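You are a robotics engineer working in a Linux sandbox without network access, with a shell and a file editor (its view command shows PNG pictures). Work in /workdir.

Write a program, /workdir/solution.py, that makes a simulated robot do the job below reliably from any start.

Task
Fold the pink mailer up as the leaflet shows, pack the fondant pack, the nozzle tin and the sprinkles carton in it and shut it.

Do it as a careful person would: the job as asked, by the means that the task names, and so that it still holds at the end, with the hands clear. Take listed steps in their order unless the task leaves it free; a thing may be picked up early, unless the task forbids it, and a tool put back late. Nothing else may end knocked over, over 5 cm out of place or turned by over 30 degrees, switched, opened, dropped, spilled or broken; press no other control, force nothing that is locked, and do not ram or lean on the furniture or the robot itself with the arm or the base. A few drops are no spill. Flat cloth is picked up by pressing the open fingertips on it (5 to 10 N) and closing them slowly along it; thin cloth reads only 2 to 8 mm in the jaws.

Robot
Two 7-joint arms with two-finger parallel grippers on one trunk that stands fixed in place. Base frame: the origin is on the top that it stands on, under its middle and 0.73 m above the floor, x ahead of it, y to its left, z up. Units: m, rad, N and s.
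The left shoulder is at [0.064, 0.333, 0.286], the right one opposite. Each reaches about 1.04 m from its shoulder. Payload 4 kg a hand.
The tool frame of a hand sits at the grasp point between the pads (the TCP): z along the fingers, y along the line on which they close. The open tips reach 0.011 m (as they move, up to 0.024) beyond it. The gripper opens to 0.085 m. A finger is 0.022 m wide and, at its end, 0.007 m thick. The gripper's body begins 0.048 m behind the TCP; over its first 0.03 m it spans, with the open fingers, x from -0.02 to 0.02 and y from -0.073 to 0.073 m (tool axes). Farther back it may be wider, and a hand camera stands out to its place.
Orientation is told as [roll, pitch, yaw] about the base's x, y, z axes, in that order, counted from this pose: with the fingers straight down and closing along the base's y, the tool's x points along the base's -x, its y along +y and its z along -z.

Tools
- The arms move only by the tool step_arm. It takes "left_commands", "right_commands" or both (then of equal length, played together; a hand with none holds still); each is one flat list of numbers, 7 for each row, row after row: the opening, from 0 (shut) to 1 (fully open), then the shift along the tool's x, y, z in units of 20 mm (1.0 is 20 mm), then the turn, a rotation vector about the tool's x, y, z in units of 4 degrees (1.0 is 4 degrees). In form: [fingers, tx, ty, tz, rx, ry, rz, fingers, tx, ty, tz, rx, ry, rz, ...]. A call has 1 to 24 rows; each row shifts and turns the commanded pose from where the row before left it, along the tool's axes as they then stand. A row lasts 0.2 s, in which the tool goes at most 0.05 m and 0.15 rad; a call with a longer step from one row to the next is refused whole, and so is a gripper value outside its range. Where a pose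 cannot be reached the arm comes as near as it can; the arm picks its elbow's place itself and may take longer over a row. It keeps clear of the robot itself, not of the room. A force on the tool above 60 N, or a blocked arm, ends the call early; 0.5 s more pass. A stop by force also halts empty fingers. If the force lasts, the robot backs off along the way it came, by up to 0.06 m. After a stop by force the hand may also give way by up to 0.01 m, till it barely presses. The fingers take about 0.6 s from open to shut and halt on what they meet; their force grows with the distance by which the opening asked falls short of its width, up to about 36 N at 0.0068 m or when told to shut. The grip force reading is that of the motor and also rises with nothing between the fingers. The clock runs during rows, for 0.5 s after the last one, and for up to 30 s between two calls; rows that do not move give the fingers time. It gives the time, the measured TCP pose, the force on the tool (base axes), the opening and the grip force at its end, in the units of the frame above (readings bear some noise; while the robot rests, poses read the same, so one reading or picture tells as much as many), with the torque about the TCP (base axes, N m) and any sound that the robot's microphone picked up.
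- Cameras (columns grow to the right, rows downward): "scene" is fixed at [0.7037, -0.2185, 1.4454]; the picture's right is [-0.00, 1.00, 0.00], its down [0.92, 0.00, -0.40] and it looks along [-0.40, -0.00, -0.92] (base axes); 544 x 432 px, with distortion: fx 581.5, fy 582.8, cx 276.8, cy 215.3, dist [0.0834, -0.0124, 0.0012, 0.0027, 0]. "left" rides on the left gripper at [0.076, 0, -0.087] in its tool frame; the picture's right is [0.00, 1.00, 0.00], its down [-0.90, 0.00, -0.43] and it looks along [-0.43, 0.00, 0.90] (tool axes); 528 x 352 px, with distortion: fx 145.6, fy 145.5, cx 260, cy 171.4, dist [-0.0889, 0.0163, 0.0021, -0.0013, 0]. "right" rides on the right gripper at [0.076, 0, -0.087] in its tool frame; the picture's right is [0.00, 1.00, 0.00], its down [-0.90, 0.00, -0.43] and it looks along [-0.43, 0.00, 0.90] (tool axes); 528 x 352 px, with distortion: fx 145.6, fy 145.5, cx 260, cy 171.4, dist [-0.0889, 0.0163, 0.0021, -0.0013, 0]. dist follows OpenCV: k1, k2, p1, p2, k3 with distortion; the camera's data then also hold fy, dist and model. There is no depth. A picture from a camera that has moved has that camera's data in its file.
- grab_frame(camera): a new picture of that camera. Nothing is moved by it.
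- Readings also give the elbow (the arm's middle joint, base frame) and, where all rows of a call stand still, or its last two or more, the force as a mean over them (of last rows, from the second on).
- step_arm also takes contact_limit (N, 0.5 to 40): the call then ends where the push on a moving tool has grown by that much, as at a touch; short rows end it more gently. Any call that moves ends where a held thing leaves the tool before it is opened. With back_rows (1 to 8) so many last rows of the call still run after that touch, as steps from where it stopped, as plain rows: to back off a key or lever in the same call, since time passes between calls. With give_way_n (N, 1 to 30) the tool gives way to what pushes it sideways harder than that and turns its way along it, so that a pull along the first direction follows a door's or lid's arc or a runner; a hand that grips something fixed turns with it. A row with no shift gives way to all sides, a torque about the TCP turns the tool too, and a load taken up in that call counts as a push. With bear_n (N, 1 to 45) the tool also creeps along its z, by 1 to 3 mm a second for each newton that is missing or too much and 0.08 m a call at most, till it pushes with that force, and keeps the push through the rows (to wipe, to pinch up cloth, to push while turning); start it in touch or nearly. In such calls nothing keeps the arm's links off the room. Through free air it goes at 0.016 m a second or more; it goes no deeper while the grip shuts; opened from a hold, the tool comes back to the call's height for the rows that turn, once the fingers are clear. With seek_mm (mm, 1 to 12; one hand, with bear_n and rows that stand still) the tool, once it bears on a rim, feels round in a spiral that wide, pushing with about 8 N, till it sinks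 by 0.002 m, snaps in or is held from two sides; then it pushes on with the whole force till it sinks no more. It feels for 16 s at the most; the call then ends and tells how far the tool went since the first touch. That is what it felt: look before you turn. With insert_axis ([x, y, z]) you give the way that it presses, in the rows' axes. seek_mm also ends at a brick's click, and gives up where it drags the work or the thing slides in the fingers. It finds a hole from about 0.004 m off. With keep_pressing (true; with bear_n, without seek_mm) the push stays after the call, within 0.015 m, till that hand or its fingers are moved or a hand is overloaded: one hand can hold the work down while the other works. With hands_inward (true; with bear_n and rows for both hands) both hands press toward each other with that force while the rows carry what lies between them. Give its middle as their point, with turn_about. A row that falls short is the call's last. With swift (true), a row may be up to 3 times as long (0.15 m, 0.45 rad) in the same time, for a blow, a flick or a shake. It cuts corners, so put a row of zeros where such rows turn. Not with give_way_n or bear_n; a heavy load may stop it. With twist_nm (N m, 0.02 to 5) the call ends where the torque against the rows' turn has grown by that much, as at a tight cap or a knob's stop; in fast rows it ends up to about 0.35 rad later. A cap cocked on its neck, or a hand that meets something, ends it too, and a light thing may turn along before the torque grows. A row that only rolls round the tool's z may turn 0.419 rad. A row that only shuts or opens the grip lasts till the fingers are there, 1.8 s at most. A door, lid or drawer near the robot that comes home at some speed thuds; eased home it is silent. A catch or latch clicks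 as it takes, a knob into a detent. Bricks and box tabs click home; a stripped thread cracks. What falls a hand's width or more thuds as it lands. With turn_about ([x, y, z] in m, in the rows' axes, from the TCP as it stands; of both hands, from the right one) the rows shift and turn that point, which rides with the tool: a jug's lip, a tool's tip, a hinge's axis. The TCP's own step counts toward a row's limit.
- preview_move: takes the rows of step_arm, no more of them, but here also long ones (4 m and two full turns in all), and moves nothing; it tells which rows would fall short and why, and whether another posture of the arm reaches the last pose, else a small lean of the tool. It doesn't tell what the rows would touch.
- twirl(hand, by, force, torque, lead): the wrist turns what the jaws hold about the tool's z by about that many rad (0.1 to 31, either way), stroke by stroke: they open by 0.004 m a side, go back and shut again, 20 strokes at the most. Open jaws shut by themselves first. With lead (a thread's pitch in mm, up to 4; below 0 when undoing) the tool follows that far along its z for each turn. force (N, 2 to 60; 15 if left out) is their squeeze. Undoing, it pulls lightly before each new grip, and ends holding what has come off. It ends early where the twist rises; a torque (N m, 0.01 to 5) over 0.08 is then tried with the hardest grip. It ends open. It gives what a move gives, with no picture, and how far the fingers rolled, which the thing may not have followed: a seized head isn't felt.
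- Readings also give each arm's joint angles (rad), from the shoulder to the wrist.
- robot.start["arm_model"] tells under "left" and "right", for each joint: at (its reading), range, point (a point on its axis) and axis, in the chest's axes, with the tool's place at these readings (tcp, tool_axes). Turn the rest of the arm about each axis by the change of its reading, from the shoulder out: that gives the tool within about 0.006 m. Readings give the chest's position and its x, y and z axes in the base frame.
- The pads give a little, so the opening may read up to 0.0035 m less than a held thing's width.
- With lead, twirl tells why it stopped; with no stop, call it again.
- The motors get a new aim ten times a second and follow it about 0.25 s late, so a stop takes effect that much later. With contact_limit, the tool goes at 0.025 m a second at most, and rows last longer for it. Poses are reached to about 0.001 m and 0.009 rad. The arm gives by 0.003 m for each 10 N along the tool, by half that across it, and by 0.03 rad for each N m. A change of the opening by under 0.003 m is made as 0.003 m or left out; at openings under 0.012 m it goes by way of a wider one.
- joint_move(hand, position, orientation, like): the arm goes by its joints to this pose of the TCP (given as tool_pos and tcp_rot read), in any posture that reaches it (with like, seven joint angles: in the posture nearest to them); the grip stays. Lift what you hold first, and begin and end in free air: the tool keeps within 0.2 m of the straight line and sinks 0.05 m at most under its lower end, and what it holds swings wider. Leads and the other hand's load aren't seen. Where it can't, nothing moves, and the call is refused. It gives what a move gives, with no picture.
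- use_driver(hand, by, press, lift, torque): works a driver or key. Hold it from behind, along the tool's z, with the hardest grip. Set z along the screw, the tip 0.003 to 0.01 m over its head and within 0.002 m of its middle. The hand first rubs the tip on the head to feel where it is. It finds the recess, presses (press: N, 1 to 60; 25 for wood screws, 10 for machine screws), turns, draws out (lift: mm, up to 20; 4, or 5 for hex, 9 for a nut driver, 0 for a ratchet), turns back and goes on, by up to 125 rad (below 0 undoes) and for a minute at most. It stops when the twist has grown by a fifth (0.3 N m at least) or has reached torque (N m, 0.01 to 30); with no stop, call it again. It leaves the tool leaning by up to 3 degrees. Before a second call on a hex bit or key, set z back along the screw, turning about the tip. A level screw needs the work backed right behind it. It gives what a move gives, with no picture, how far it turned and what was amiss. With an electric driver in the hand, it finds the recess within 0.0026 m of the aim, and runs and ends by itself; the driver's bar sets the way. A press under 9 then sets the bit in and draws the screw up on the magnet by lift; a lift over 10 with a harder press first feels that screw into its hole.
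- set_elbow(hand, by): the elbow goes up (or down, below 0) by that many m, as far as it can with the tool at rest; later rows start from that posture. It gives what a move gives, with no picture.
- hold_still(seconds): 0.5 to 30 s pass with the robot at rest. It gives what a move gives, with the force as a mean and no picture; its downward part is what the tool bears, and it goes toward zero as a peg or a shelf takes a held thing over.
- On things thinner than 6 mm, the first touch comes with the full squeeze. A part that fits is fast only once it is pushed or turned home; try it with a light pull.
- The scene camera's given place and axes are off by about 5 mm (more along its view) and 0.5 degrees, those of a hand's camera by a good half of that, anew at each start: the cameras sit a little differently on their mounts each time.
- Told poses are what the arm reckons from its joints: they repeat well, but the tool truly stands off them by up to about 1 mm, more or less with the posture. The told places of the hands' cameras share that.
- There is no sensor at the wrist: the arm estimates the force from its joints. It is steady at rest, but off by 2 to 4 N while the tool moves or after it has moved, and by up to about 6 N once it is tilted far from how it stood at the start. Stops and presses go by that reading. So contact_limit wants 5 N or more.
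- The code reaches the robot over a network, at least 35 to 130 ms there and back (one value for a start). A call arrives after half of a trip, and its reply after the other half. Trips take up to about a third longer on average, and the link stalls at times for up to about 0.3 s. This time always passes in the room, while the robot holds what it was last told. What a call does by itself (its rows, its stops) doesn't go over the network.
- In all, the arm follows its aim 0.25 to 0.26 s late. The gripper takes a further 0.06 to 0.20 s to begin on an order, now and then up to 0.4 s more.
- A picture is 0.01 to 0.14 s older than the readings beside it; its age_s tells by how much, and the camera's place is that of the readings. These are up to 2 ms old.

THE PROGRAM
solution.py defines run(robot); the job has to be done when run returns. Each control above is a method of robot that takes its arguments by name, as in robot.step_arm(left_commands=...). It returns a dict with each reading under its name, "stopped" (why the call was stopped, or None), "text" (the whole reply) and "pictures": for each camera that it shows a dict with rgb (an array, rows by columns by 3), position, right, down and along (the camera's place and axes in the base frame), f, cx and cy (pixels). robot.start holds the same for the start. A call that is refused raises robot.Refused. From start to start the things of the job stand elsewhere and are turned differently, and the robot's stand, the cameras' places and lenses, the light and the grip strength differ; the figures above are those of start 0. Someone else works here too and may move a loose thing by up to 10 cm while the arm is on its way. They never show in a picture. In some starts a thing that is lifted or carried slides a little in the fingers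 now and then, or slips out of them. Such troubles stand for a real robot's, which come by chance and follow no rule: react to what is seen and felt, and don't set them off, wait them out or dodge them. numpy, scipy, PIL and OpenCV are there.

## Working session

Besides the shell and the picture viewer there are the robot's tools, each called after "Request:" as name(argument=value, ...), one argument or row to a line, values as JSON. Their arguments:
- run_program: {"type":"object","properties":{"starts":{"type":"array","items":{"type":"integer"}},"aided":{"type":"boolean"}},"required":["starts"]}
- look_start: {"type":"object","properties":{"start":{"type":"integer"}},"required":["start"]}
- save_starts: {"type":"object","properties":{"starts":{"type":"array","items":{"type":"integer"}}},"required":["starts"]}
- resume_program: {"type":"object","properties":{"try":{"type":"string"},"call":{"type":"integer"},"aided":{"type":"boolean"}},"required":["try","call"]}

Start 0 reads:
time: 0.0
left_tool_pos: [0.3721, -0.0542, 0.2849]
left_tcp_rot: [0.0, 0.0, 0.0]
left_ft_force: [0.0, 0.0, 0.0]
left_wrist_torque: [0.0, 0.0, 0.0]
left_opening: 0.0851
left_gripper_force: 0.0
left_joint angles: [0.932, 0.461, 0.077, 1.328, -0.035, 1.353, 2.286]
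left_elbow: [0.1759, 0.182, 0.6618]
right_tool_pos: [0.5278, -0.531, 0.2693]
right_tcp_rot: [0.0, 0.0, 0.0]
right_ft_force: [0.0, 0.0, 0.0]
right_wrist_torque: [0.0, 0.0, 0.0]
right_opening: 0.0851
right_gripper_force: 0.0
right_joint angles: [0.0, 0.564, 0.71, 1.325, -0.361, 1.384, -2.442]
right_elbow: [0.288, -0.3371, 0.639]
chest position: [-0.0001, 0.0001, 0.2858]
chest axes: [[1.0, -0.0004, 0.0], [0.0004, 1.0, 0.0], [0.0, 0.0, 1.0]]
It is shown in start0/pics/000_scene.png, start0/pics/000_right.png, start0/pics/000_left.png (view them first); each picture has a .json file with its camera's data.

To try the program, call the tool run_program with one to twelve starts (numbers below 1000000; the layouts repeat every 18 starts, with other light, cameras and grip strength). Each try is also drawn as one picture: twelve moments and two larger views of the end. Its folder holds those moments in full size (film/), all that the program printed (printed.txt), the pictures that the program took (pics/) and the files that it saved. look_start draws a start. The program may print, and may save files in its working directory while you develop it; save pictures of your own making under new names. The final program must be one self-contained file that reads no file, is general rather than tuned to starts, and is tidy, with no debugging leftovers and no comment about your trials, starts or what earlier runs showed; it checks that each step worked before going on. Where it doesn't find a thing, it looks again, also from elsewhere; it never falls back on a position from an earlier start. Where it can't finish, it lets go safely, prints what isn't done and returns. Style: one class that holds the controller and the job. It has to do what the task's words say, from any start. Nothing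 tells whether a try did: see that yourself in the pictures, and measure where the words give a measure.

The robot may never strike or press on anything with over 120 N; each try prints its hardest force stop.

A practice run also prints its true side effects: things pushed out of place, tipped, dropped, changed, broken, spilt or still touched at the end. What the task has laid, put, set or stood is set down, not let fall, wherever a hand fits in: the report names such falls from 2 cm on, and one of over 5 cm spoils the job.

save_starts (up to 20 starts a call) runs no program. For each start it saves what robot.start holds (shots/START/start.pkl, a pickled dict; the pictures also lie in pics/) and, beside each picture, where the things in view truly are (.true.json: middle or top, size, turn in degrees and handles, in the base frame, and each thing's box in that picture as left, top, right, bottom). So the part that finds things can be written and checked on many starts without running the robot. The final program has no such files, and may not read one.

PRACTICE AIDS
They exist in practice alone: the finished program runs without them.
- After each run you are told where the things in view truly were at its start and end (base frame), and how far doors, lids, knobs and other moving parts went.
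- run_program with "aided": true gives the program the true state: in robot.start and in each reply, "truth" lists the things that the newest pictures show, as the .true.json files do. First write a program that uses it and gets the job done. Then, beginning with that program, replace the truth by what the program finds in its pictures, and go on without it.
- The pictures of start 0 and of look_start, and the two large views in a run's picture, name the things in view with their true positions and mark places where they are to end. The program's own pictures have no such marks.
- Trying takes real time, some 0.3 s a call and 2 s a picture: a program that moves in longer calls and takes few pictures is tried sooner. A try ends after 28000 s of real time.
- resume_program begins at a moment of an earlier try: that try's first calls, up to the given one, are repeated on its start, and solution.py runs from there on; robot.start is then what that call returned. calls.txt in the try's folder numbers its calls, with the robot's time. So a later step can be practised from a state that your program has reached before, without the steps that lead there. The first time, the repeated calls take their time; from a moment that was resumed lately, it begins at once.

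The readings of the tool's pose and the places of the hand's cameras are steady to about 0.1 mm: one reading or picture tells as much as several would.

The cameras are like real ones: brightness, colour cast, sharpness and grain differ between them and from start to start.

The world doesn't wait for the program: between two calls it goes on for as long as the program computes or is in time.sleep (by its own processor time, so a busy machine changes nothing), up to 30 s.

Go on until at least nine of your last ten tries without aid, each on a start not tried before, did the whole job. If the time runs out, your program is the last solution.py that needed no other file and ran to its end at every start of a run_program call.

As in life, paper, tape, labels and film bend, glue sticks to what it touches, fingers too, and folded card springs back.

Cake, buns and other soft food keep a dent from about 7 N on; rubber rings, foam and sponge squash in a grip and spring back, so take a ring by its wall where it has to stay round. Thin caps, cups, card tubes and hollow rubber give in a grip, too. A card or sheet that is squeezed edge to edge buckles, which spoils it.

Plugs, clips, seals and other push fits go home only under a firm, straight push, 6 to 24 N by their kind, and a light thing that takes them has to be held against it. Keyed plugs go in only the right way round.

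```bash
cd /workdir; ls -laR . | head -50; cat start0/pics/*.json; nproc; free -g; python3 -V
```

```text
.:
total 16
drwxr-xr-x  4 agent agent 4096 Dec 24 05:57 .
drwxr-xr-x 22 root  root  4096 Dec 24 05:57 ..
drwxr-xr-x  2 agent agent 4096 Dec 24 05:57 pics
drwxr-xr-x  3 agent agent 4096 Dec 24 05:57 start0

./pics:
total 8
drwxr-xr-x 2 agent agent 4096 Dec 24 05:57 .
drwxr-xr-x 4 agent agent 4096 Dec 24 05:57 ..

./start0:
total 12
drwxr-xr-x 3 agent agent 4096 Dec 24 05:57 .
drwxr-xr-x 4 agent agent 4096 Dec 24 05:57 ..
drwxr-xr-x 2 agent agent 4096 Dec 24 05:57 pics

./start0/pics:
total 812
drwxr-xr-x 2 agent agent   4096 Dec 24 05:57 .
drwxr-xr-x 3 agent agent   4096 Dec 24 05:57 ..
-rw-r--r-- 1 agent agent    276 Jan  1  1970 000_left.json
-rw-r--r-- 1 agent agent 290738 Jan  1  1970 000_left.png
-rw-r--r-- 1 agent agent    269 Jan  1  1970 000_right.json
-rw-r--r-- 1 agent agent 218288 Jan  1  1970 000_right.png
-rw-r--r-- 1 agent agent    273 Jan  1  1970 000_scene.json
-rw-r--r-- 1 agent agent 295281 Jan  1  1970 000_scene.png
{"position": [0.2966, -0.0538, 0.371], "right": [0.0009, 1.0, -0.0001], "down": [0.9027, -0.0009, 0.4302], "along": [0.4302, -0.0005, -0.9027], "f": 145.6, "cx": 260.0, "cy": 171.4, "fy": 145.5, "dist": [-0.0889, 0.0163, 0.0021, -0.0013, 0], "model": "radial", "age_s": 0.046}{"position": [0.4513, -0.5312, 0.3552], "right": [0.001, 1.0, 0.0005], "down": [0.903, -0.0012, 0.4296], "along": [0.4296, 0.0, -0.903], "f": 145.6, "cx": 260.0, "cy": 171.4, "fy": 145.5, "dist": [-0.0889, 0.0163, 0.0021, -0.0013, 0], "model": "radial", "age_s": 0.023}{"position": [0.7037, -0.2185, 1.4454], "right": [-0.0044, 1.0, 0.0], "down": [0.9164, 0.004, -0.4002], "along": [-0.4002, -0.0018, -0.9164], "f": 581.5, "cx": 276.8, "cy": 215.3, "fy": 582.8, "dist":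 [0.0834, -0.0124, 0.0012, 0.0027, 0], "model": "radial", "age_s": 0.066}2
               total        used        free      shared  buff/cache   available
Mem:               3           0           3           0           0           3
Swap:              0           0           0
Python 3.13.15
```

View /workdir/start0/pics/000_scene.png

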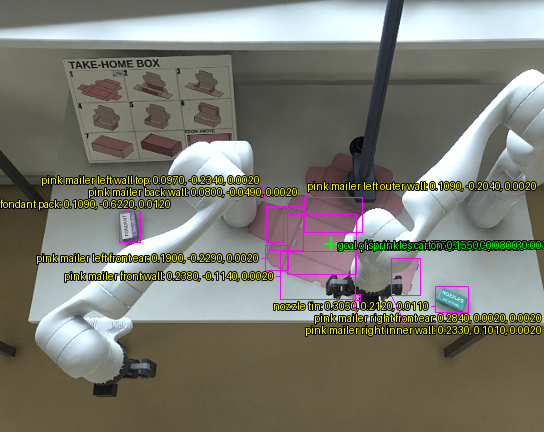

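View /workdir/start0/pics/000_right.png

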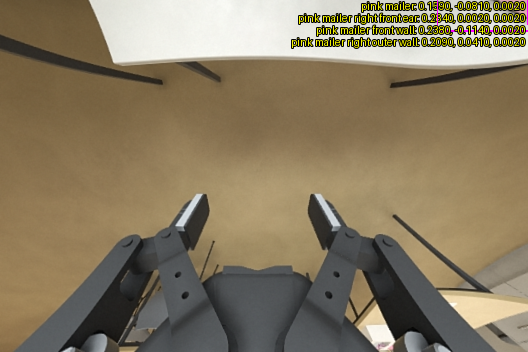

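View /workdir/start0/pics/000_left.png

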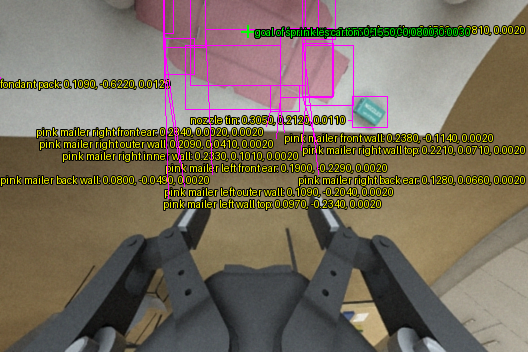

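Request:
save_starts(
  starts=[0,1,2,3,4,5,6,7,8,9,10,11,12,13,14,15,16,17],
)

```text
shots/0: start.pkl, pics/000_scene.true.json, pics/000_right.true.json, pics/000_left.true.json
shots/1: start.pkl, pics/000_scene.true.json, pics/000_right.true.json, pics/000_left.true.json
shots/2: start.pkl, pics/000_scene.true.json, pics/000_right.true.json, pics/000_left.true.json
shots/3: start.pkl, pics/000_scene.true.json, pics/000_right.true.json, pics/000_left.true.json
shots/4: start.pkl, pics/000_scene.true.json, pics/000_right.true.json, pics/000_left.true.json
shots/5: start.pkl, pics/000_scene.true.json, pics/000_right.true.json, pics/000_left.true.json
shots/6: start.pkl, pics/000_scene.true.json, pics/000_right.true.json, pics/000_left.true.json
shots/7: start.pkl, pics/000_scene.true.json, pics/000_right.true.json, pics/000_left.true.json
shots/8: start.pkl, pics/000_scene.true.json, pics/000_right.true.json, pics/000_left.true.json
shots/9: start.pkl, pics/000_scene.true.json, pics/000_right.true.json, pics/000_left.true.json
shots/10: start.pkl, pics/000_scene.true.json, pics/000_right.true.json, pics/000_left.true.json
shots/11: start.pkl, pics/000_scene.true.json, pics/000_right.true.json, pics/000_left.true.json
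shots/12: start.pkl, pics/000_scene.true.json, pics/000_right.true.json, pics/000_left.true.json
shots/13: start.pkl, pics/000_scene.true.json, pics/000_right.true.json, pics/000_left.true.json
shots/14: start.pkl, pics/000_scene.true.json, pics/000_right.true.json, pics/000_left.true.json
shots/15: start.pkl, pics/000_scene.true.json, pics/000_right.true.json, pics/000_left.true.json
shots/16: start.pkl, pics/000_scene.true.json, pics/000_right.true.json, pics/000_left.true.json
shots/17: start.pkl, pics/000_scene.true.json, pics/000_right.true.json, pics/000_left.true.json
```

```bash
cd /workdir; ls shots/0 shots/0/pics; cat shots/0/pics/000_scene.true.json; echo; python3 -c "
import pickle
s=pickle.load(open('shots/0/start.pkl','rb'))
for k,v in s.items():
    if k=='pictures':
        for c,p in v.items(): print(c,{a:(b if a!='rgb' else b.shape) for a,b in p.items()})
    else: print(k,repr(v))
"; pip list 2>/dev/null
```

```text
shots/0:
pics
start.pkl

shots/0/pics:
000_left.json
000_left.png
000_left.true.json
000_right.json
000_right.png
000_right.true.json
000_scene.json
000_scene.png
000_scene.true.json
{"time_s": 0.0, "things": [{"name": "pink mailer", "centre": [0.159, -0.081, 0.002], "size": [0.206, 0.113, 0.003], "yaw": 68.0, "tilt": 0, "foot_top_z": [0.0, 0.003], "box": [287, 214, 356, 274]}, {"name": "fondant pack", "centre": [0.109, -0.622, 0.012], "size": [0.075, 0.042, 0.024], "yaw": -168.0, "tilt": 0, "foot_top_z": [0.0, 0.024], "box": [119, 211, 140, 242]}, {"name": "pink mailer inside", "top": [0.155, -0.08, 0.003], "size": [0.162, 0.086], "yaw": 68.0}, {"name": "nozzle tin", "centre": [0.305, 0.212, 0.011], "size": [0.07, 0.04, 0.022], "yaw": 64.0, "tilt": 0, "foot_top_z": [0.0, 0.022], "box": [435, 286, 468, 312]}, {"name": "pink mailer right front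 ear", "centre": [0.284, 0.002, 0.002], "handles": [[0.288, 0.022, 0.002]], "moves": "turns", "axis": [0.93, -0.38, 0.0], "pivot": [0.277, -0.021, 0.002], "now": -0.0, "shut_open": [90.0, 0.0], "box": [353, 294, 360, 300]}, {"name": "pink mailer front wall", "centre": [0.238, -0.114, 0.002], "moves": "turns", "axis": [-0.38, -0.93, 0.0], "pivot": [0.211, -0.103, 0.002], "now": 0.0, "shut_open": [90.0, 0.0], "box": [280, 251, 355, 299]}, {"name": "pink mailer right outer wall", "centre": [0.209, 0.041, 0.002], "moves": "turns", "axis": [0.93, -0.38, 0.0], "pivot": [0.198, 0.014, 0.002], "now": -0.0, "shut_open": [90.0, 0.0]}, {"name": "pink mailer right wall top", "centre": [0.221, 0.071, 0.002], "moves": "turns", "axis": [0.93, -0.38, 0.0], "pivot": [0.22, 0.068, 0.002], "now": 0.0, "shut_open": [90.0, 0.0]}, {"name": "pink mailer right inner wall", "centre": [0.233, 0.101, 0.002], "handles": [[0.241, 0.12, 0.002]], "moves": "turns", "axis": [0.93, -0.38, 0.0], "pivot": [0.223, 0.074, 0.002], "now": 0.0, "shut_open": [90.0, 0.0], "box": [391, 258, 420, 295]}, {"name": "pink mailer left front ear", "centre": [0.19, -0.229, 0.002], "handles": [[0.179, -0.245, 0.002]], "moves": "turns", "axis": [-0.93, 0.38, 0.0], "pivot": [0.201, -0.206, 0.002], "now": -0.0, "shut_open": [90.0, 0.0], "box": [265, 245, 288, 270]}, {"name": "pink mailer right back ear", "centre": [0.128, 0.066, 0.002], "handles": [[0.139, 0.083, 0.002]], "moves": "turns", "axis": [0.93, -0.38, 0.0], "pivot": [0.117, 0.044, 0.002], "now": 0.0, "shut_open": [90.0, 0.0]}, {"name": "pink mailer back wall", "centre": [0.08, -0.049, 0.002], "moves": "turns", "axis": [0.38, 0.93, 0.0], "pivot": [0.107, -0.06, 0.002], "now": -0.0, "shut_open": [90.0, 0.0], "box": [304, 197, 362, 232]}, {"name": "pink mailer left outer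 wall", "centre": [0.109, -0.204, 0.002], "moves": "turns", "axis": [-0.93, 0.38, 0.0], "pivot": [0.12, -0.177, 0.002], "now": -0.0, "shut_open": [90.0, 0.0], "box": [267, 206, 303, 250]}, {"name": "pink mailer left wall top", "centre": [0.097, -0.234, 0.002], "moves": "turns", "axis": [-0.93, 0.38, 0.0], "pivot": [0.098, -0.231, 0.002], "now": 0.0, "shut_open": [90.0, 0.0], "box": [266, 207, 283, 242]}]}
stopped None
text 'time: 0.0\nleft_tool_pos: [0.3721, -0.0542, 0.2849]\nleft_tcp_rot: [0.0, 0.0, 0.0]\nleft_ft_force: [0.0, 0.0, 0.0]\nleft_wrist_torque: [0.0, 0.0, 0.0]\nleft_opening: 0.0851\nleft_gripper_force: 0.0\nleft_joint angles: [0.932, 0.461, 0.077, 1.328, -0.035, 1.353, 2.286]\nleft_elbow: [0.1759, 0.182, 0.6618]\nright_tool_pos: [0.5278, -0.531, 0.2693]\nright_tcp_rot: [0.0, 0.0, 0.0]\nright_ft_force: [0.0, 0.0, 0.0]\nright_wrist_torque: [0.0, 0.0, 0.0]\nright_opening: 0.0851\nright_gripper_force: 0.0\nright_joint angles: [0.0, 0.564, 0.71, 1.325, -0.361, 1.384, -2.442]\nright_elbow: [0.288, -0.3371, 0.639]\nchest position: [-0.0001, 0.0001, 0.2858]\nchest axes: [[1.0, -0.0004, 0.0], [0.0004, 1.0, 0.0], [0.0, 0.0, 1.0]]'
time 0.0
left_tool_pos [0.3721, -0.0542, 0.2849]
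left_tcp_rot [0.0, 0.0, 0.0]
left_ft_force [0.0, 0.0, 0.0]
left_wrist_torque [0.0, 0.0, 0.0]
left_opening 0.0851
left_gripper_force 0.0
left_joint angles [0.932, 0.461, 0.077, 1.328, -0.035, 1.353, 2.286]
left_elbow [0.1759, 0.182, 0.6618]
right_tool_pos [0.5278, -0.531, 0.2693]
right_tcp_rot [0.0, 0.0, 0.0]
right_ft_force [0.0, 0.0, 0.0]
right_wrist_torque [0.0, 0.0, 0.0]
right_opening 0.0851
right_gripper_force 0.0
right_joint angles [0.0, 0.564, 0.71, 1.325, -0.361, 1.384, -2.442]
right_elbow [0.288, -0.3371, 0.639]
chest position [-0.0001, 0.0001, 0.2858]
chest axes [[1.0, -0.0004, 0.0], [0.0004, 1.0, 0.0], [0.0, 0.0, 1.0]]
scene {'position': array([ 0.7037, -0.2185,  1.4454]), 'right': array([-0.0044,  1.    ,  0.    ]), 'down': array([ 0.9164,  0.004 , -0.4002]), 'along': array([-0.4002, -0.0018, -0.9164]), 'f': 581.5, 'cx': 276.8, 'cy': 215.3, 'fy': 582.8, 'dist': array([ 0.0834, -0.0124,  0.0012,  0.0027,  0.    ]), 'model': 'radial', 'age_s': 0.066, 'rgb': (432, 544, 3)}
right {'position': array([ 0.4513, -0.5312,  0.3552]), 'right': array([1.e-03, 1.e+00, 5.e-04]), 'down': array([ 0.903 , -0.0012,  0.4296]), 'along': array([ 0.4296,  0.    , -0.903 ]), 'f': 145.6, 'cx': 260.0, 'cy': 171.4, 'fy': 145.5, 'dist': array([-0.0889,  0.0163,  0.0021, -0.0013,  0.    ]), 'model': 'radial', 'age_s': 0.023, 'rgb': (352, 528, 3)}
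left {'position': array([ 0.2966, -0.0538,  0.371 ]), 'right': array([ 9.e-04,  1.e+00, -1.e-04]), 'down': array([ 9.027e-01, -9.000e-04,  4.302e-01]), 'along': array([ 4.302e-01, -5.000e-04, -9.027e-01]), 'f': 145.6, 'cx': 260.0, 'cy': 171.4, 'fy': 145.5, 'dist': array([-0.0889,  0.0163,  0.0021, -0.0013,  0.    ]), 'model': 'radial', 'age_s': 0.046, 'rgb': (352, 528, 3)}
arm_model {'left': {'at': [0.93235, 0.46129, 0.07662, 1.32854, -0.03526, 1.35246, 2.28586], 'range': [[-3.05433, 3.05433], [-2.19911, 2.19911], [-3.05433, 3.05433], [0.03491, 2.53073], [-3.05433, 3.05433], [-2.04204, 2.04204], [-3.05433, 3.05433]], 'point': [[0.06, 0.33, -0.1283], [0.0643, 0.3332, 0.0], [0.1252, 0.2618, 0.1884], [0.1762, 0.1825, 0.3766], [0.3047, 0.0247, 0.3314], [0.3724, -0.0536, 0.3085], [0.3723, -0.0538, 0.141]], 'axis': [[0.0, 0.0, -1.0], [0.803, 0.596, 0.0], [0.2653, -0.3574, 0.8955], [0.7597, 0.6493, 0.0341], [0.64, -0.7374, -0.216], [0.7552, 0.6555, -0.0003], [0.0001, -0.0007, -1.0]], 'slides': [False, False, False, False, False, False, False], 'tcp': [0.3723, -0.0539, -0.001], 'tool_axes': [[-1.0, 0.0002, -0.0001], [0.0002, 1.0, -0.0007], [0.0001, -0.0007, -1.0]]}, 'right': {'at': [-0.00035, 0.56322, 0.7107, 1.32436, -0.36216, 1.38387, -2.44172], 'range': [[-3.05433, 3.05433], [-2.19911, 2.19911], [-3.05433, 3.05433], [0.03491, 2.53073], [-3.05433, 3.05433], [-2.04204, 2.04204], [-3.05433, 3.05433]], 'point': [[0.06, -0.33, -0.1283], [0.06, -0.3354, 0.0], [0.1723, -0.3418, 0.1779], [0.2881, -0.337, 0.3536], [0.4483, -0.4641, 0.3126], [0.528, -0.531, 0.2929], [0.5281, -0.5308, 0.1255]], 'axis': [[0.0, 0.0, 1.0], [0.0003, 1.0, 0.0], [-0.5338, 0.0001, -0.8456], [0.5519, 0.7577, -0.3483], [-0.7516, 0.6329, 0.186], [0.6441, 0.7649, -0.0002], [0.0003, 0.0, 1.0]], 'slides': [False, False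, False, False, False, False, False], 'tcp': [0.5281, -0.5308, -0.0166], 'tool_axes': [[-1.0, 0.0, 0.0003], [0.0, 1.0, 0.0], [-0.0003, 0.0, -1.0]]}}
```

```bash
cd /workdir; mkdir -p v; python3 -c "
from PIL import Image
ims=[Image.open(f'shots/{i}/pics/000_scene.png') for i in range(18)]
for k in range(3):
    W=Image.new('RGB',(544*3,432*2))
    for j in range(6): W.paste(ims[k*6+j],((j%3)*544,(j//3)*432))
    W.save(f'v/all{k}.png')
"
```

```text
(no output)
```

View /workdir/v/all0.png

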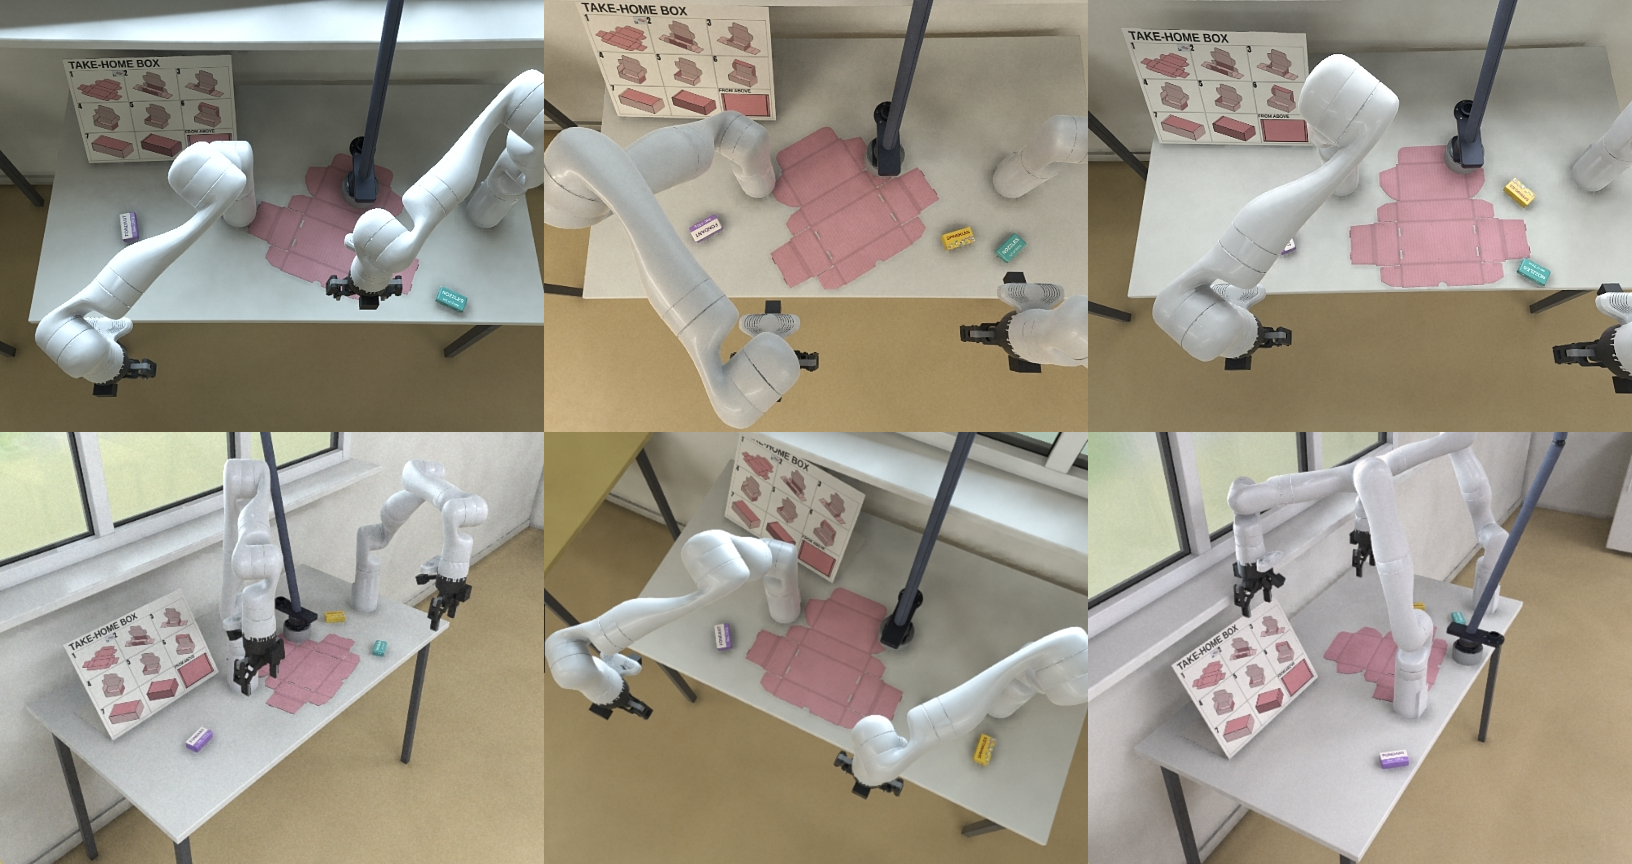

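View /workdir/v/all1.png

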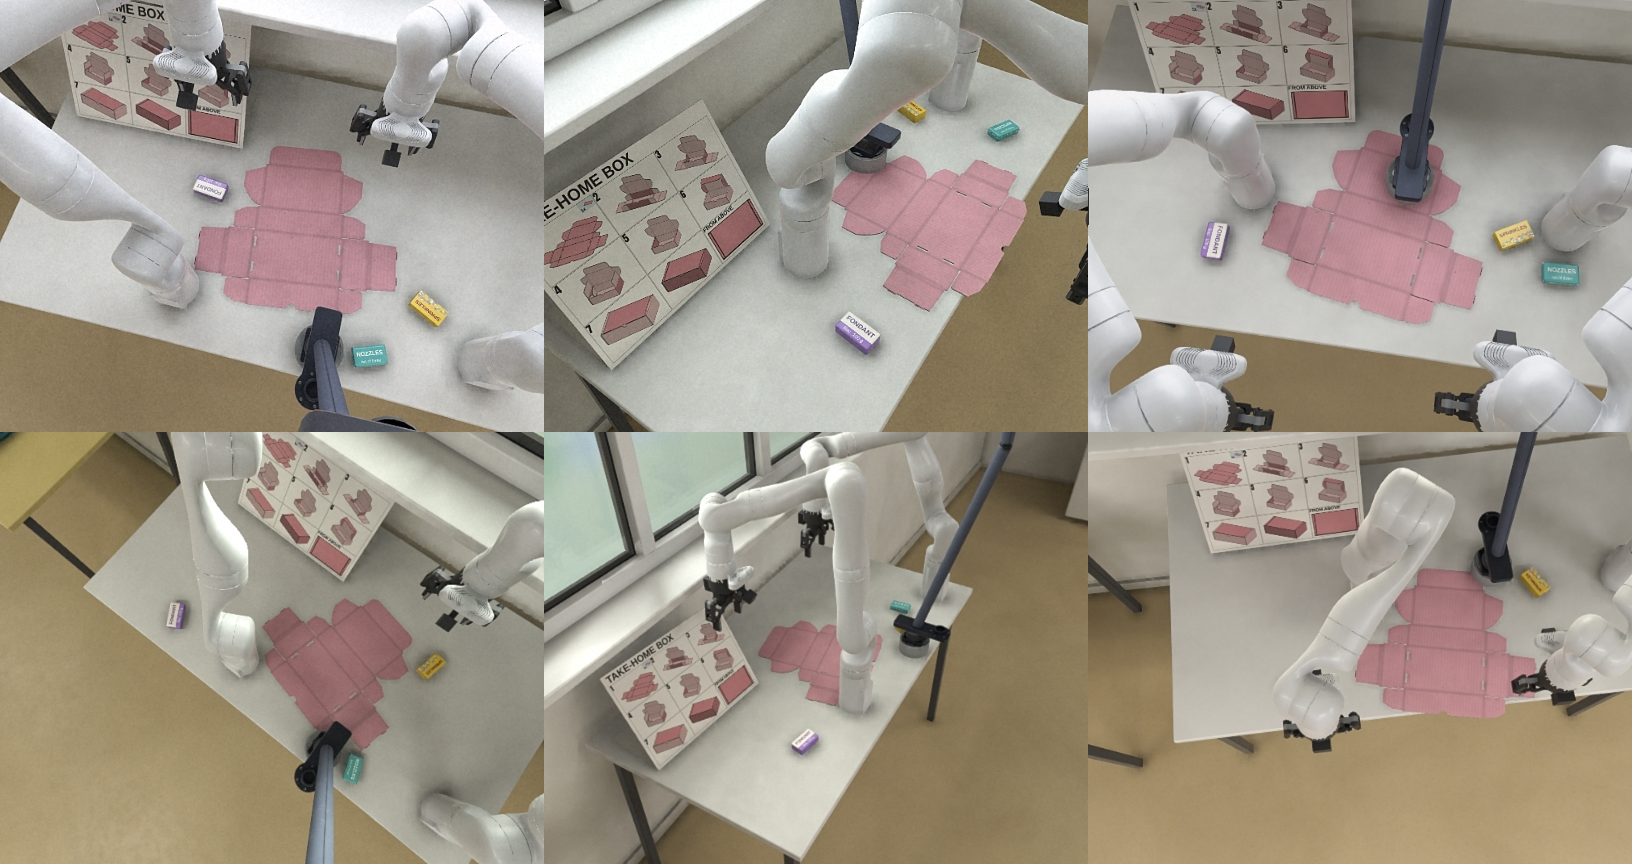

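View /workdir/v/all2.png

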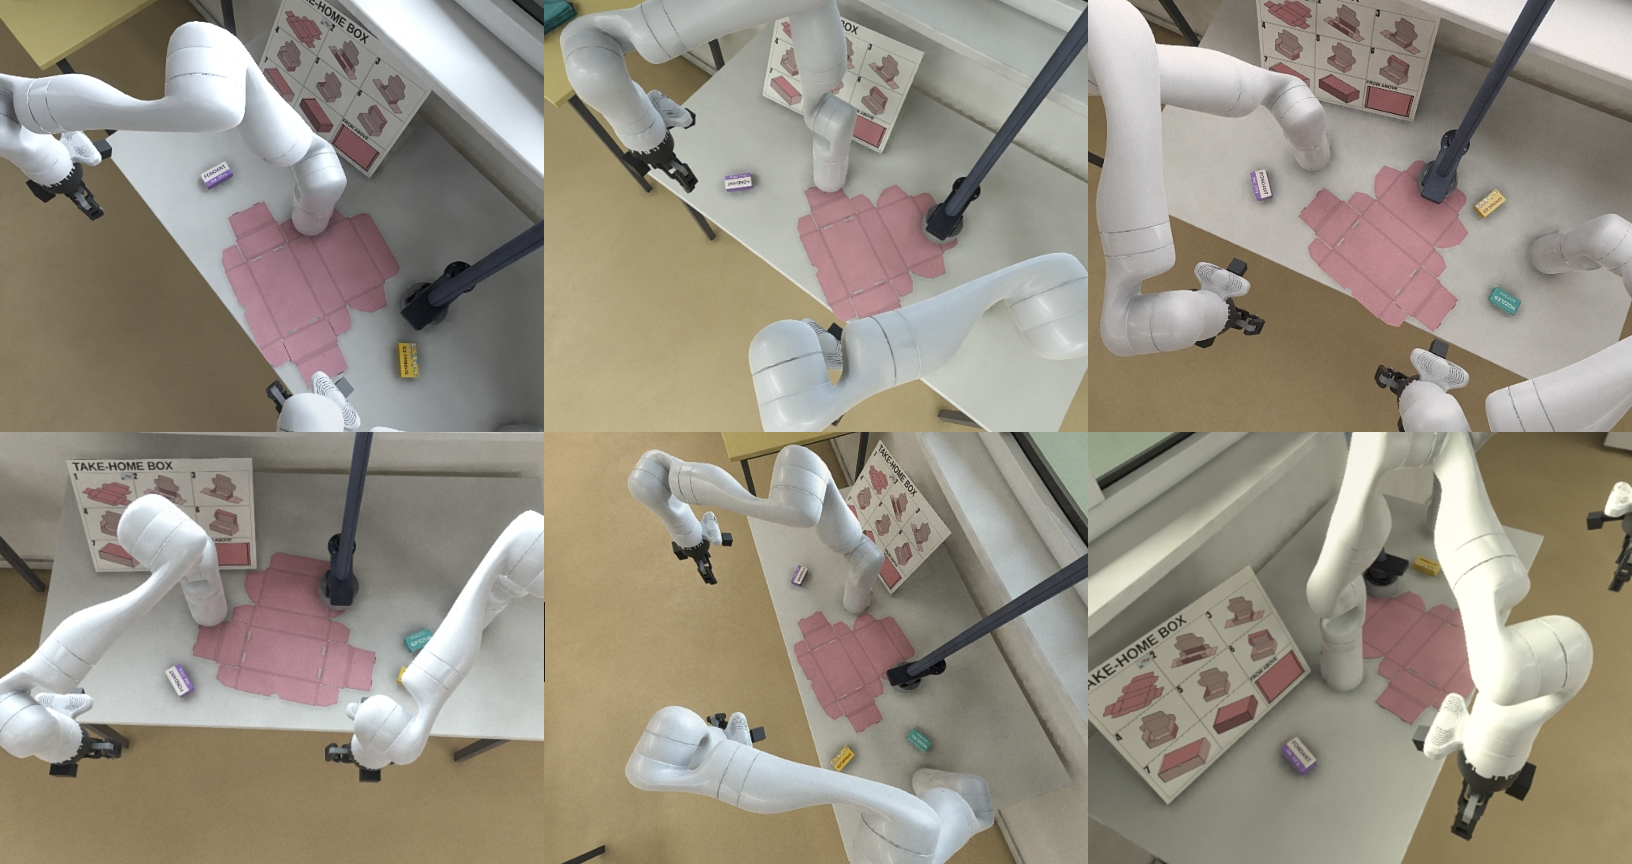

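```bash
cd /workdir; python3 -c "
from PIL import Image
im=Image.open('shots/1/pics/000_scene.png').crop((20,0,245,130)).resize((1575,910),Image.LANCZOS); im.save('v/leaf.png')
im=Image.open('shots/6/pics/000_scene.png').crop((180,130,420,330)).resize((1200,1000),Image.LANCZOS); im.save('v/blank.png')
"
python3 -c "
import json,pickle
for i in range(18):
    T={}
    for c in ['scene','left','right']:
        for t in json.load(open(f'shots/{i}/pics/000_{c}.true.json'))['things']: T[t['name']]=t
    s=pickle.load(open(f'shots/{i}/start.pkl','rb'))
    print(i, 'L',s['left_tool_pos'],'R',s['right_tool_pos'],'cam',s['pictures']['scene']['position'], 'Lbase',s['arm_model']['left']['point'][0],'Rbase',s['arm_model']['right']['point'][0], s['chest position'])
    for n,t in T.items():
        if 'size' in t: print('    ',n,t.get('centre',t.get('top')),t['size'],t['yaw'])
    if 'pink mailer front wall' in T: print('     front',T['pink mailer front wall']['pivot'],T['pink mailer front wall']['axis'])
"

```

```text
0 L [0.3721, -0.0542, 0.2849] R [0.5278, -0.531, 0.2693] cam [ 0.7037 -0.2185  1.4454] Lbase [0.06, 0.33, -0.1283] Rbase [0.06, -0.33, -0.1283] [-0.0001, 0.0001, 0.2858]
     pink mailer [0.159, -0.081, 0.002] [0.206, 0.113, 0.003] 68.0
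     fondant pack [0.109, -0.622, 0.012] [0.075, 0.042, 0.024] -168.0
     pink mailer inside [0.155, -0.08, 0.003] [0.162, 0.086] 68.0
     nozzle tin [0.305, 0.212, 0.011] [0.07, 0.04, 0.022] 64.0
     front [0.211, -0.103, 0.002] [-0.38, -0.93, 0.0]
1 L [0.4389, 0.1393, 0.3286] R [0.484, -0.2468, 0.3095] cam [ 0.42   -0.1778  1.1902] Lbase [0.06, 0.33, -0.1283] Rbase [0.06, -0.33, -0.1283] [-0.0001, -0.0001, 0.286]
     pink mailer [0.18, -0.076, 0.002] [0.206, 0.113, 0.003] 121.0
     fondant pack [0.189, -0.457, 0.012] [0.075, 0.042, 0.024] -60.0
     pink mailer inside [0.177, -0.078, 0.003] [0.162, 0.086] 121.0
     nozzle tin [0.237, 0.309, 0.011] [0.07, 0.04, 0.022] 133.0
     sprinkles carton [0.215, 0.18, 0.013] [0.072, 0.038, 0.025] 107.0
     front [0.229, -0.047, 0.002] [0.51, -0.86, 0.0]
2 L [0.5363, 0.0867, 0.3391] R [0.4965, -0.4807, 0.2487] cam [ 0.5745 -0.2825  1.1404] Lbase [0.06, 0.33, -0.1283] Rbase [0.06, -0.33, -0.1283] [-0.0, -0.0001, 0.286]
     pink mailer [0.237, -0.083, 0.002] [0.206, 0.113, 0.003] 91.0
     fondant pack [0.224, -0.478, 0.012] [0.075, 0.042, 0.024] 23.0
     pink mailer inside [0.233, -0.083, 0.003] [0.162, 0.086] 91.0
     nozzle tin [0.321, 0.142, 0.011] [0.07, 0.04, 0.022] -121.0
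     sprinkles carton [0.111, 0.137, 0.013] [0.072, 0.038, 0.025] -138.0
     front [0.294, -0.081, 0.002] [0.02, -1.0, 0.0]
3 L [0.5427, -0.0197, 0.3023] R [0.3768, -0.5744, 0.3194] cam [ 1.1309 -1.3323  1.1675] Lbase [0.06, 0.33, -0.1283] Rbase [0.06, -0.33, -0.1283] [0.0, -0.0002, 0.2857]
     pink mailer [0.179, -0.123, 0.002] [0.206, 0.113, 0.003] 102.0
     fondant pack [0.156, -0.602, 0.012] [0.075, 0.042, 0.024] 102.0
     pink mailer inside [0.175, -0.124, 0.003] [0.162, 0.086] 102.0
     nozzle tin [0.275, 0.118, 0.011] [0.07, 0.04, 0.022] 114.0
     sprinkles carton [0.036, 0.175, 0.013] [0.072, 0.038, 0.025] 50.0
     front [0.234, -0.111, 0.002] [0.21, -0.98, 0.0]
4 L [0.4507, 0.0885, 0.2731] R [0.5337, -0.4792, 0.2369] cam [0.6565 0.0904 1.4748] Lbase [0.06, 0.33, -0.1283] Rbase [0.06, -0.33, -0.1283] [-0.0001, 0.0, 0.2859]
     pink mailer [0.198, -0.139, 0.002] [0.206, 0.113, 0.003] 90.0
     fondant pack [0.22, -0.449, 0.012] [0.075, 0.042, 0.024] -144.0
     pink mailer inside [0.194, -0.139, 0.003] [0.162, 0.086] 90.0
     nozzle tin [0.185, 0.181, 0.011] [0.07, 0.04, 0.022] -123.0
     sprinkles carton [0.206, 0.336, 0.013] [0.072, 0.038, 0.025] -178.0
     front [0.254, -0.139, 0.002] [0.0, -1.0, 0.0]
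5 L [0.4495, 0.5101, 0.3415] R [0.3751, 0.0288, 0.2544] cam [-0.4708  1.5605  1.1772] Lbase [0.06, 0.33, -0.1283] Rbase [0.06, -0.33, -0.1283] [-0.0002, -0.0001, 0.2858]
     pink mailer [0.169, 0.113, 0.002] [0.206, 0.113, 0.003] -80.0
     fondant pack [0.0, 0.55, 0.012] [0.075, 0.042, 0.024] -140.0
     pink mailer inside [0.173, 0.113, 0.003] [0.162, 0.086] -80.0
     nozzle tin [0.107, -0.192, 0.011] [0.07, 0.04, 0.022] 125.0
     sprinkles carton [0.282, -0.186, 0.013] [0.072, 0.038, 0.025] 33.0
     leaflet [0.482, 0.548, 0.133] [0.42, 0.193, 0.265] -92.0
6 L [0.3509, 0.2968, 0.3414] R [0.3749, -0.0296, 0.2568] cam [-0.0912  0.0675  1.0893] Lbase [0.06, 0.33, -0.1283] Rbase [0.06, -0.33, -0.1283] [0.0, 0.0002, 0.2858]
     pink mailer [0.184, 0.091, 0.002] [0.206, 0.113, 0.003] -82.0
     fondant pack [0.296, 0.324, 0.012] [0.075, 0.042, 0.024] 84.0
     pink mailer inside [0.188, 0.091, 0.003] [0.162, 0.086] -82.0
     nozzle tin [0.014, -0.106, 0.011] [0.07, 0.04, 0.022] -70.0
     sprinkles carton [0.142, -0.21, 0.013] [0.072, 0.038, 0.025] 62.0
     leaflet [0.507, 0.492, 0.133] [0.42, 0.193, 0.265] -88.0
7 L [0.43, 0.1636, 0.3351] R [0.5176, -0.2663, 0.2449] cam [ 0.4709 -0.874   0.8887] Lbase [0.06, 0.33, -0.1283] Rbase [0.06, -0.33, -0.1283] [-0.0001, 0.0, 0.2857]
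     pink mailer [0.271, -0.071, 0.002] [0.206, 0.113, 0.003] 91.0
     fondant pack [0.239, -0.417, 0.012] [0.075, 0.042, 0.024] -7.0
     pink mailer inside [0.267, -0.071, 0.003] [0.162, 0.086] 91.0
     nozzle tin [0.232, 0.281, 0.011] [0.07, 0.04, 0.022] 65.0
     sprinkles carton [0.003, 0.222, 0.013] [0.072, 0.038, 0.025] -18.0
     front [0.328, -0.07, 0.002] [0.01, -1.0, 0.0]
8 L [0.4395, 0.1344, 0.2902] R [0.4938, -0.227, 0.2554] cam [ 0.4479 -0.0297  1.0966] Lbase [0.06, 0.33, -0.1283] Rbase [0.06, -0.33, -0.1283] [-0.0001, 0.0001, 0.2859]
     pink mailer [0.166, -0.06, 0.002] [0.206, 0.113, 0.003] 81.0
     fondant pack [0.187, -0.383, 0.012] [0.075, 0.042, 0.024] 0.0
     pink mailer inside [0.162, -0.059, 0.003] [0.162, 0.086] 81.0
     nozzle tin [0.157, 0.322, 0.011] [0.07, 0.04, 0.022] 93.0
     sprinkles carton [0.091, 0.226, 0.013] [0.072, 0.038, 0.025] 119.0
     front [0.222, -0.069, 0.002] [-0.16, -0.99, 0.0]
9 L [0.4101, 0.6307, 0.3219] R [0.3768, 0.0029, 0.3282] cam [-0.0477  0.1208  1.0972] Lbase [0.06, 0.33, -0.1283] Rbase [0.06, -0.33, -0.1283] [0.0001, 0.0001, 0.2858]
     pink mailer [0.166, 0.118, 0.002] [0.206, 0.113, 0.003] -104.0
     fondant pack [0.042, 0.567, 0.012] [0.075, 0.042, 0.024] 30.0
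     pink mailer inside [0.17, 0.117, 0.003] [0.162, 0.086] -104.0
     nozzle tin [0.009, -0.092, 0.011] [0.07, 0.04, 0.022] -161.0
     sprinkles carton [0.372, -0.106, 0.013] [0.072, 0.038, 0.025] 168.0
     leaflet [0.535, 0.447, 0.133] [0.42, 0.193, 0.265] -91.0
10 L [0.3638, 0.5111, 0.3375] R [0.3759, 0.0194, 0.2969] cam [-0.4748  1.4751  1.2969] Lbase [0.06, 0.33, -0.1283] Rbase [0.06, -0.33, -0.1283] [0.0002, 0.0001, 0.2857]
     pink mailer [0.195, 0.157, 0.002] [0.206, 0.113, 0.003] -79.0
     fondant pack [0.107, 0.545, 0.012] [0.075, 0.042, 0.024] -101.0
     pink mailer inside [0.199, 0.158, 0.003] [0.162, 0.086] -79.0
     nozzle tin [0.13, -0.185, 0.011] [0.07, 0.04, 0.022] -176.0
     sprinkles carton [0.07, -0.095, 0.013] [0.072, 0.038, 0.025] 60.0
     leaflet [0.482, 0.603, 0.133] [0.42, 0.193, 0.265] -96.0
11 L [0.3759, -0.0038, 0.24] R [0.4195, -0.4662, 0.2884] cam [ 0.6054 -0.4012  1.4536] Lbase [0.06, 0.33, -0.1283] Rbase [0.06, -0.33, -0.1283] [0.0, -0.0001, 0.2858]
     pink mailer [0.26, -0.159, 0.002] [0.206, 0.113, 0.003] 78.0
     fondant pack [0.279, -0.536, 0.012] [0.075, 0.042, 0.024] 56.0
     pink mailer inside [0.256, -0.159, 0.003] [0.162, 0.086] 78.0
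     nozzle tin [0.233, 0.14, 0.011] [0.07, 0.04, 0.022] -134.0
     sprinkles carton [0.056, 0.107, 0.013] [0.072, 0.038, 0.025] -152.0
     front [0.315, -0.171, 0.002] [-0.21, -0.98, 0.0]
12 L [0.3762, -0.0142, 0.2581] R [0.4412, -0.5924, 0.2654] cam [ 0.3542 -0.0872  1.151 ] Lbase [0.06, 0.33, -0.1283] Rbase [0.06, -0.33, -0.1283] [-0.0001, -0.0002, 0.2858]
     pink mailer [0.223, -0.234, 0.002] [0.206, 0.113, 0.003] 77.0
     fondant pack [0.175, -0.571, 0.012] [0.075, 0.042, 0.024] 173.0
     pink mailer inside [0.219, -0.233, 0.003] [0.162, 0.086] 77.0
     nozzle tin [0.267, 0.231, 0.011] [0.07, 0.04, 0.022] 113.0
     sprinkles carton [0.112, 0.065, 0.013] [0.072, 0.038, 0.025] -130.0
     front [0.278, -0.247, 0.002] [-0.23, -0.97, 0.0]
13 L [0.5419, -0.0393, 0.3342] R [0.388, -0.4923, 0.322] cam [ 0.5394 -0.0118  1.072 ] Lbase [0.06, 0.33, -0.1283] Rbase [0.06, -0.33, -0.1283] [-0.0001, 0.0, 0.2859]
     pink mailer [0.206, -0.144, 0.002] [0.206, 0.113, 0.003] 60.0
     fondant pack [0.231, -0.525, 0.012] [0.075, 0.042, 0.024] -44.0
     pink mailer inside [0.202, -0.142, 0.003] [0.162, 0.086] 60.0
     nozzle tin [0.278, 0.151, 0.011] [0.07, 0.04, 0.022] -20.0
     sprinkles carton [0.098, 0.193, 0.013] [0.072, 0.038, 0.025] 162.0
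     front [0.255, -0.172, 0.002] [-0.5, -0.87, 0.0]
14 L [0.4506, 0.0925, 0.2593] R [0.4686, -0.2756, 0.2503] cam [ 0.3314 -0.0571  1.0919] Lbase [0.06, 0.33, -0.1283] Rbase [0.06, -0.33, -0.1283] [-0.0001, -0.0002, 0.2859]
     pink mailer [0.242, -0.063, 0.002] [0.206, 0.113, 0.003] 74.0
     fondant pack [0.194, -0.414, 0.012] [0.075, 0.042, 0.024] 39.0
     pink mailer inside [0.239, -0.062, 0.003] [0.162, 0.086] 74.0
     nozzle tin [0.212, 0.267, 0.011] [0.07, 0.04, 0.022] -98.0
     sprinkles carton [-0.002, 0.147, 0.013] [0.072, 0.038, 0.025] -27.0
     front [0.297, -0.079, 0.002] [-0.28, -0.96, 0.0]
15 L [0.4601, 0.0245, 0.2446] R [0.4738, -0.4928, 0.3015] cam [ 0.6221 -0.1361  1.3846] Lbase [0.06, 0.33, -0.1283] Rbase [0.06, -0.33, -0.1283] [0.0001, -0.0001, 0.2857]
     pink mailer [0.172, -0.134, 0.002] [0.206, 0.113, 0.003] 80.0
     fondant pack [0.253, -0.387, 0.012] [0.075, 0.042, 0.024] -146.0
     pink mailer inside [0.168, -0.133, 0.003] [0.162, 0.086] 80.0
     nozzle tin [0.128, 0.203, 0.011] [0.07, 0.04, 0.022] -65.0
     sprinkles carton [0.231, 0.184, 0.013] [0.072, 0.038, 0.025] 69.0
     front [0.228, -0.143, 0.002] [-0.17, -0.99, 0.0]
16 L [0.5382, 0.0744, 0.3295] R [0.5048, -0.447, 0.2703] cam [0.3459 0.146  1.0925] Lbase [0.06, 0.33, -0.1283] Rbase [0.06, -0.33, -0.1283] [0.0002, 0.0001, 0.2859]
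     pink mailer [0.206, -0.105, 0.002] [0.206, 0.113, 0.003] 100.0
     fondant pack [0.231, -0.495, 0.012] [0.075, 0.042, 0.024] 49.0
     pink mailer inside [0.202, -0.105, 0.003] [0.162, 0.086] 100.0
     nozzle tin [0.033, 0.204, 0.011] [0.07, 0.04, 0.022] -58.0
     sprinkles carton [0.288, 0.183, 0.013] [0.072, 0.038, 0.025] 27.0
     front [0.261, -0.095, 0.002] [0.17, -0.98, 0.0]
17 L [0.5429, -0.0264, 0.28] R [0.4371, -0.6126, 0.2759] cam [ 0.429  -0.9174  0.9177] Lbase [0.06, 0.33, -0.1283] Rbase [0.06, -0.33, -0.1283] [0.0001, -0.0001, 0.2858]
     pink mailer [0.253, -0.153, 0.002] [0.206, 0.113, 0.003] 80.0
     fondant pack [0.082, -0.568, 0.012] [0.075, 0.042, 0.024] -22.0
     pink mailer inside [0.249, -0.152, 0.003] [0.162, 0.086] 80.0
     sprinkles carton [0.089, 0.131, 0.013] [0.072, 0.038, 0.025] -6.0
     front [0.308, -0.163, 0.002] [-0.18, -0.98, 0.0]
```

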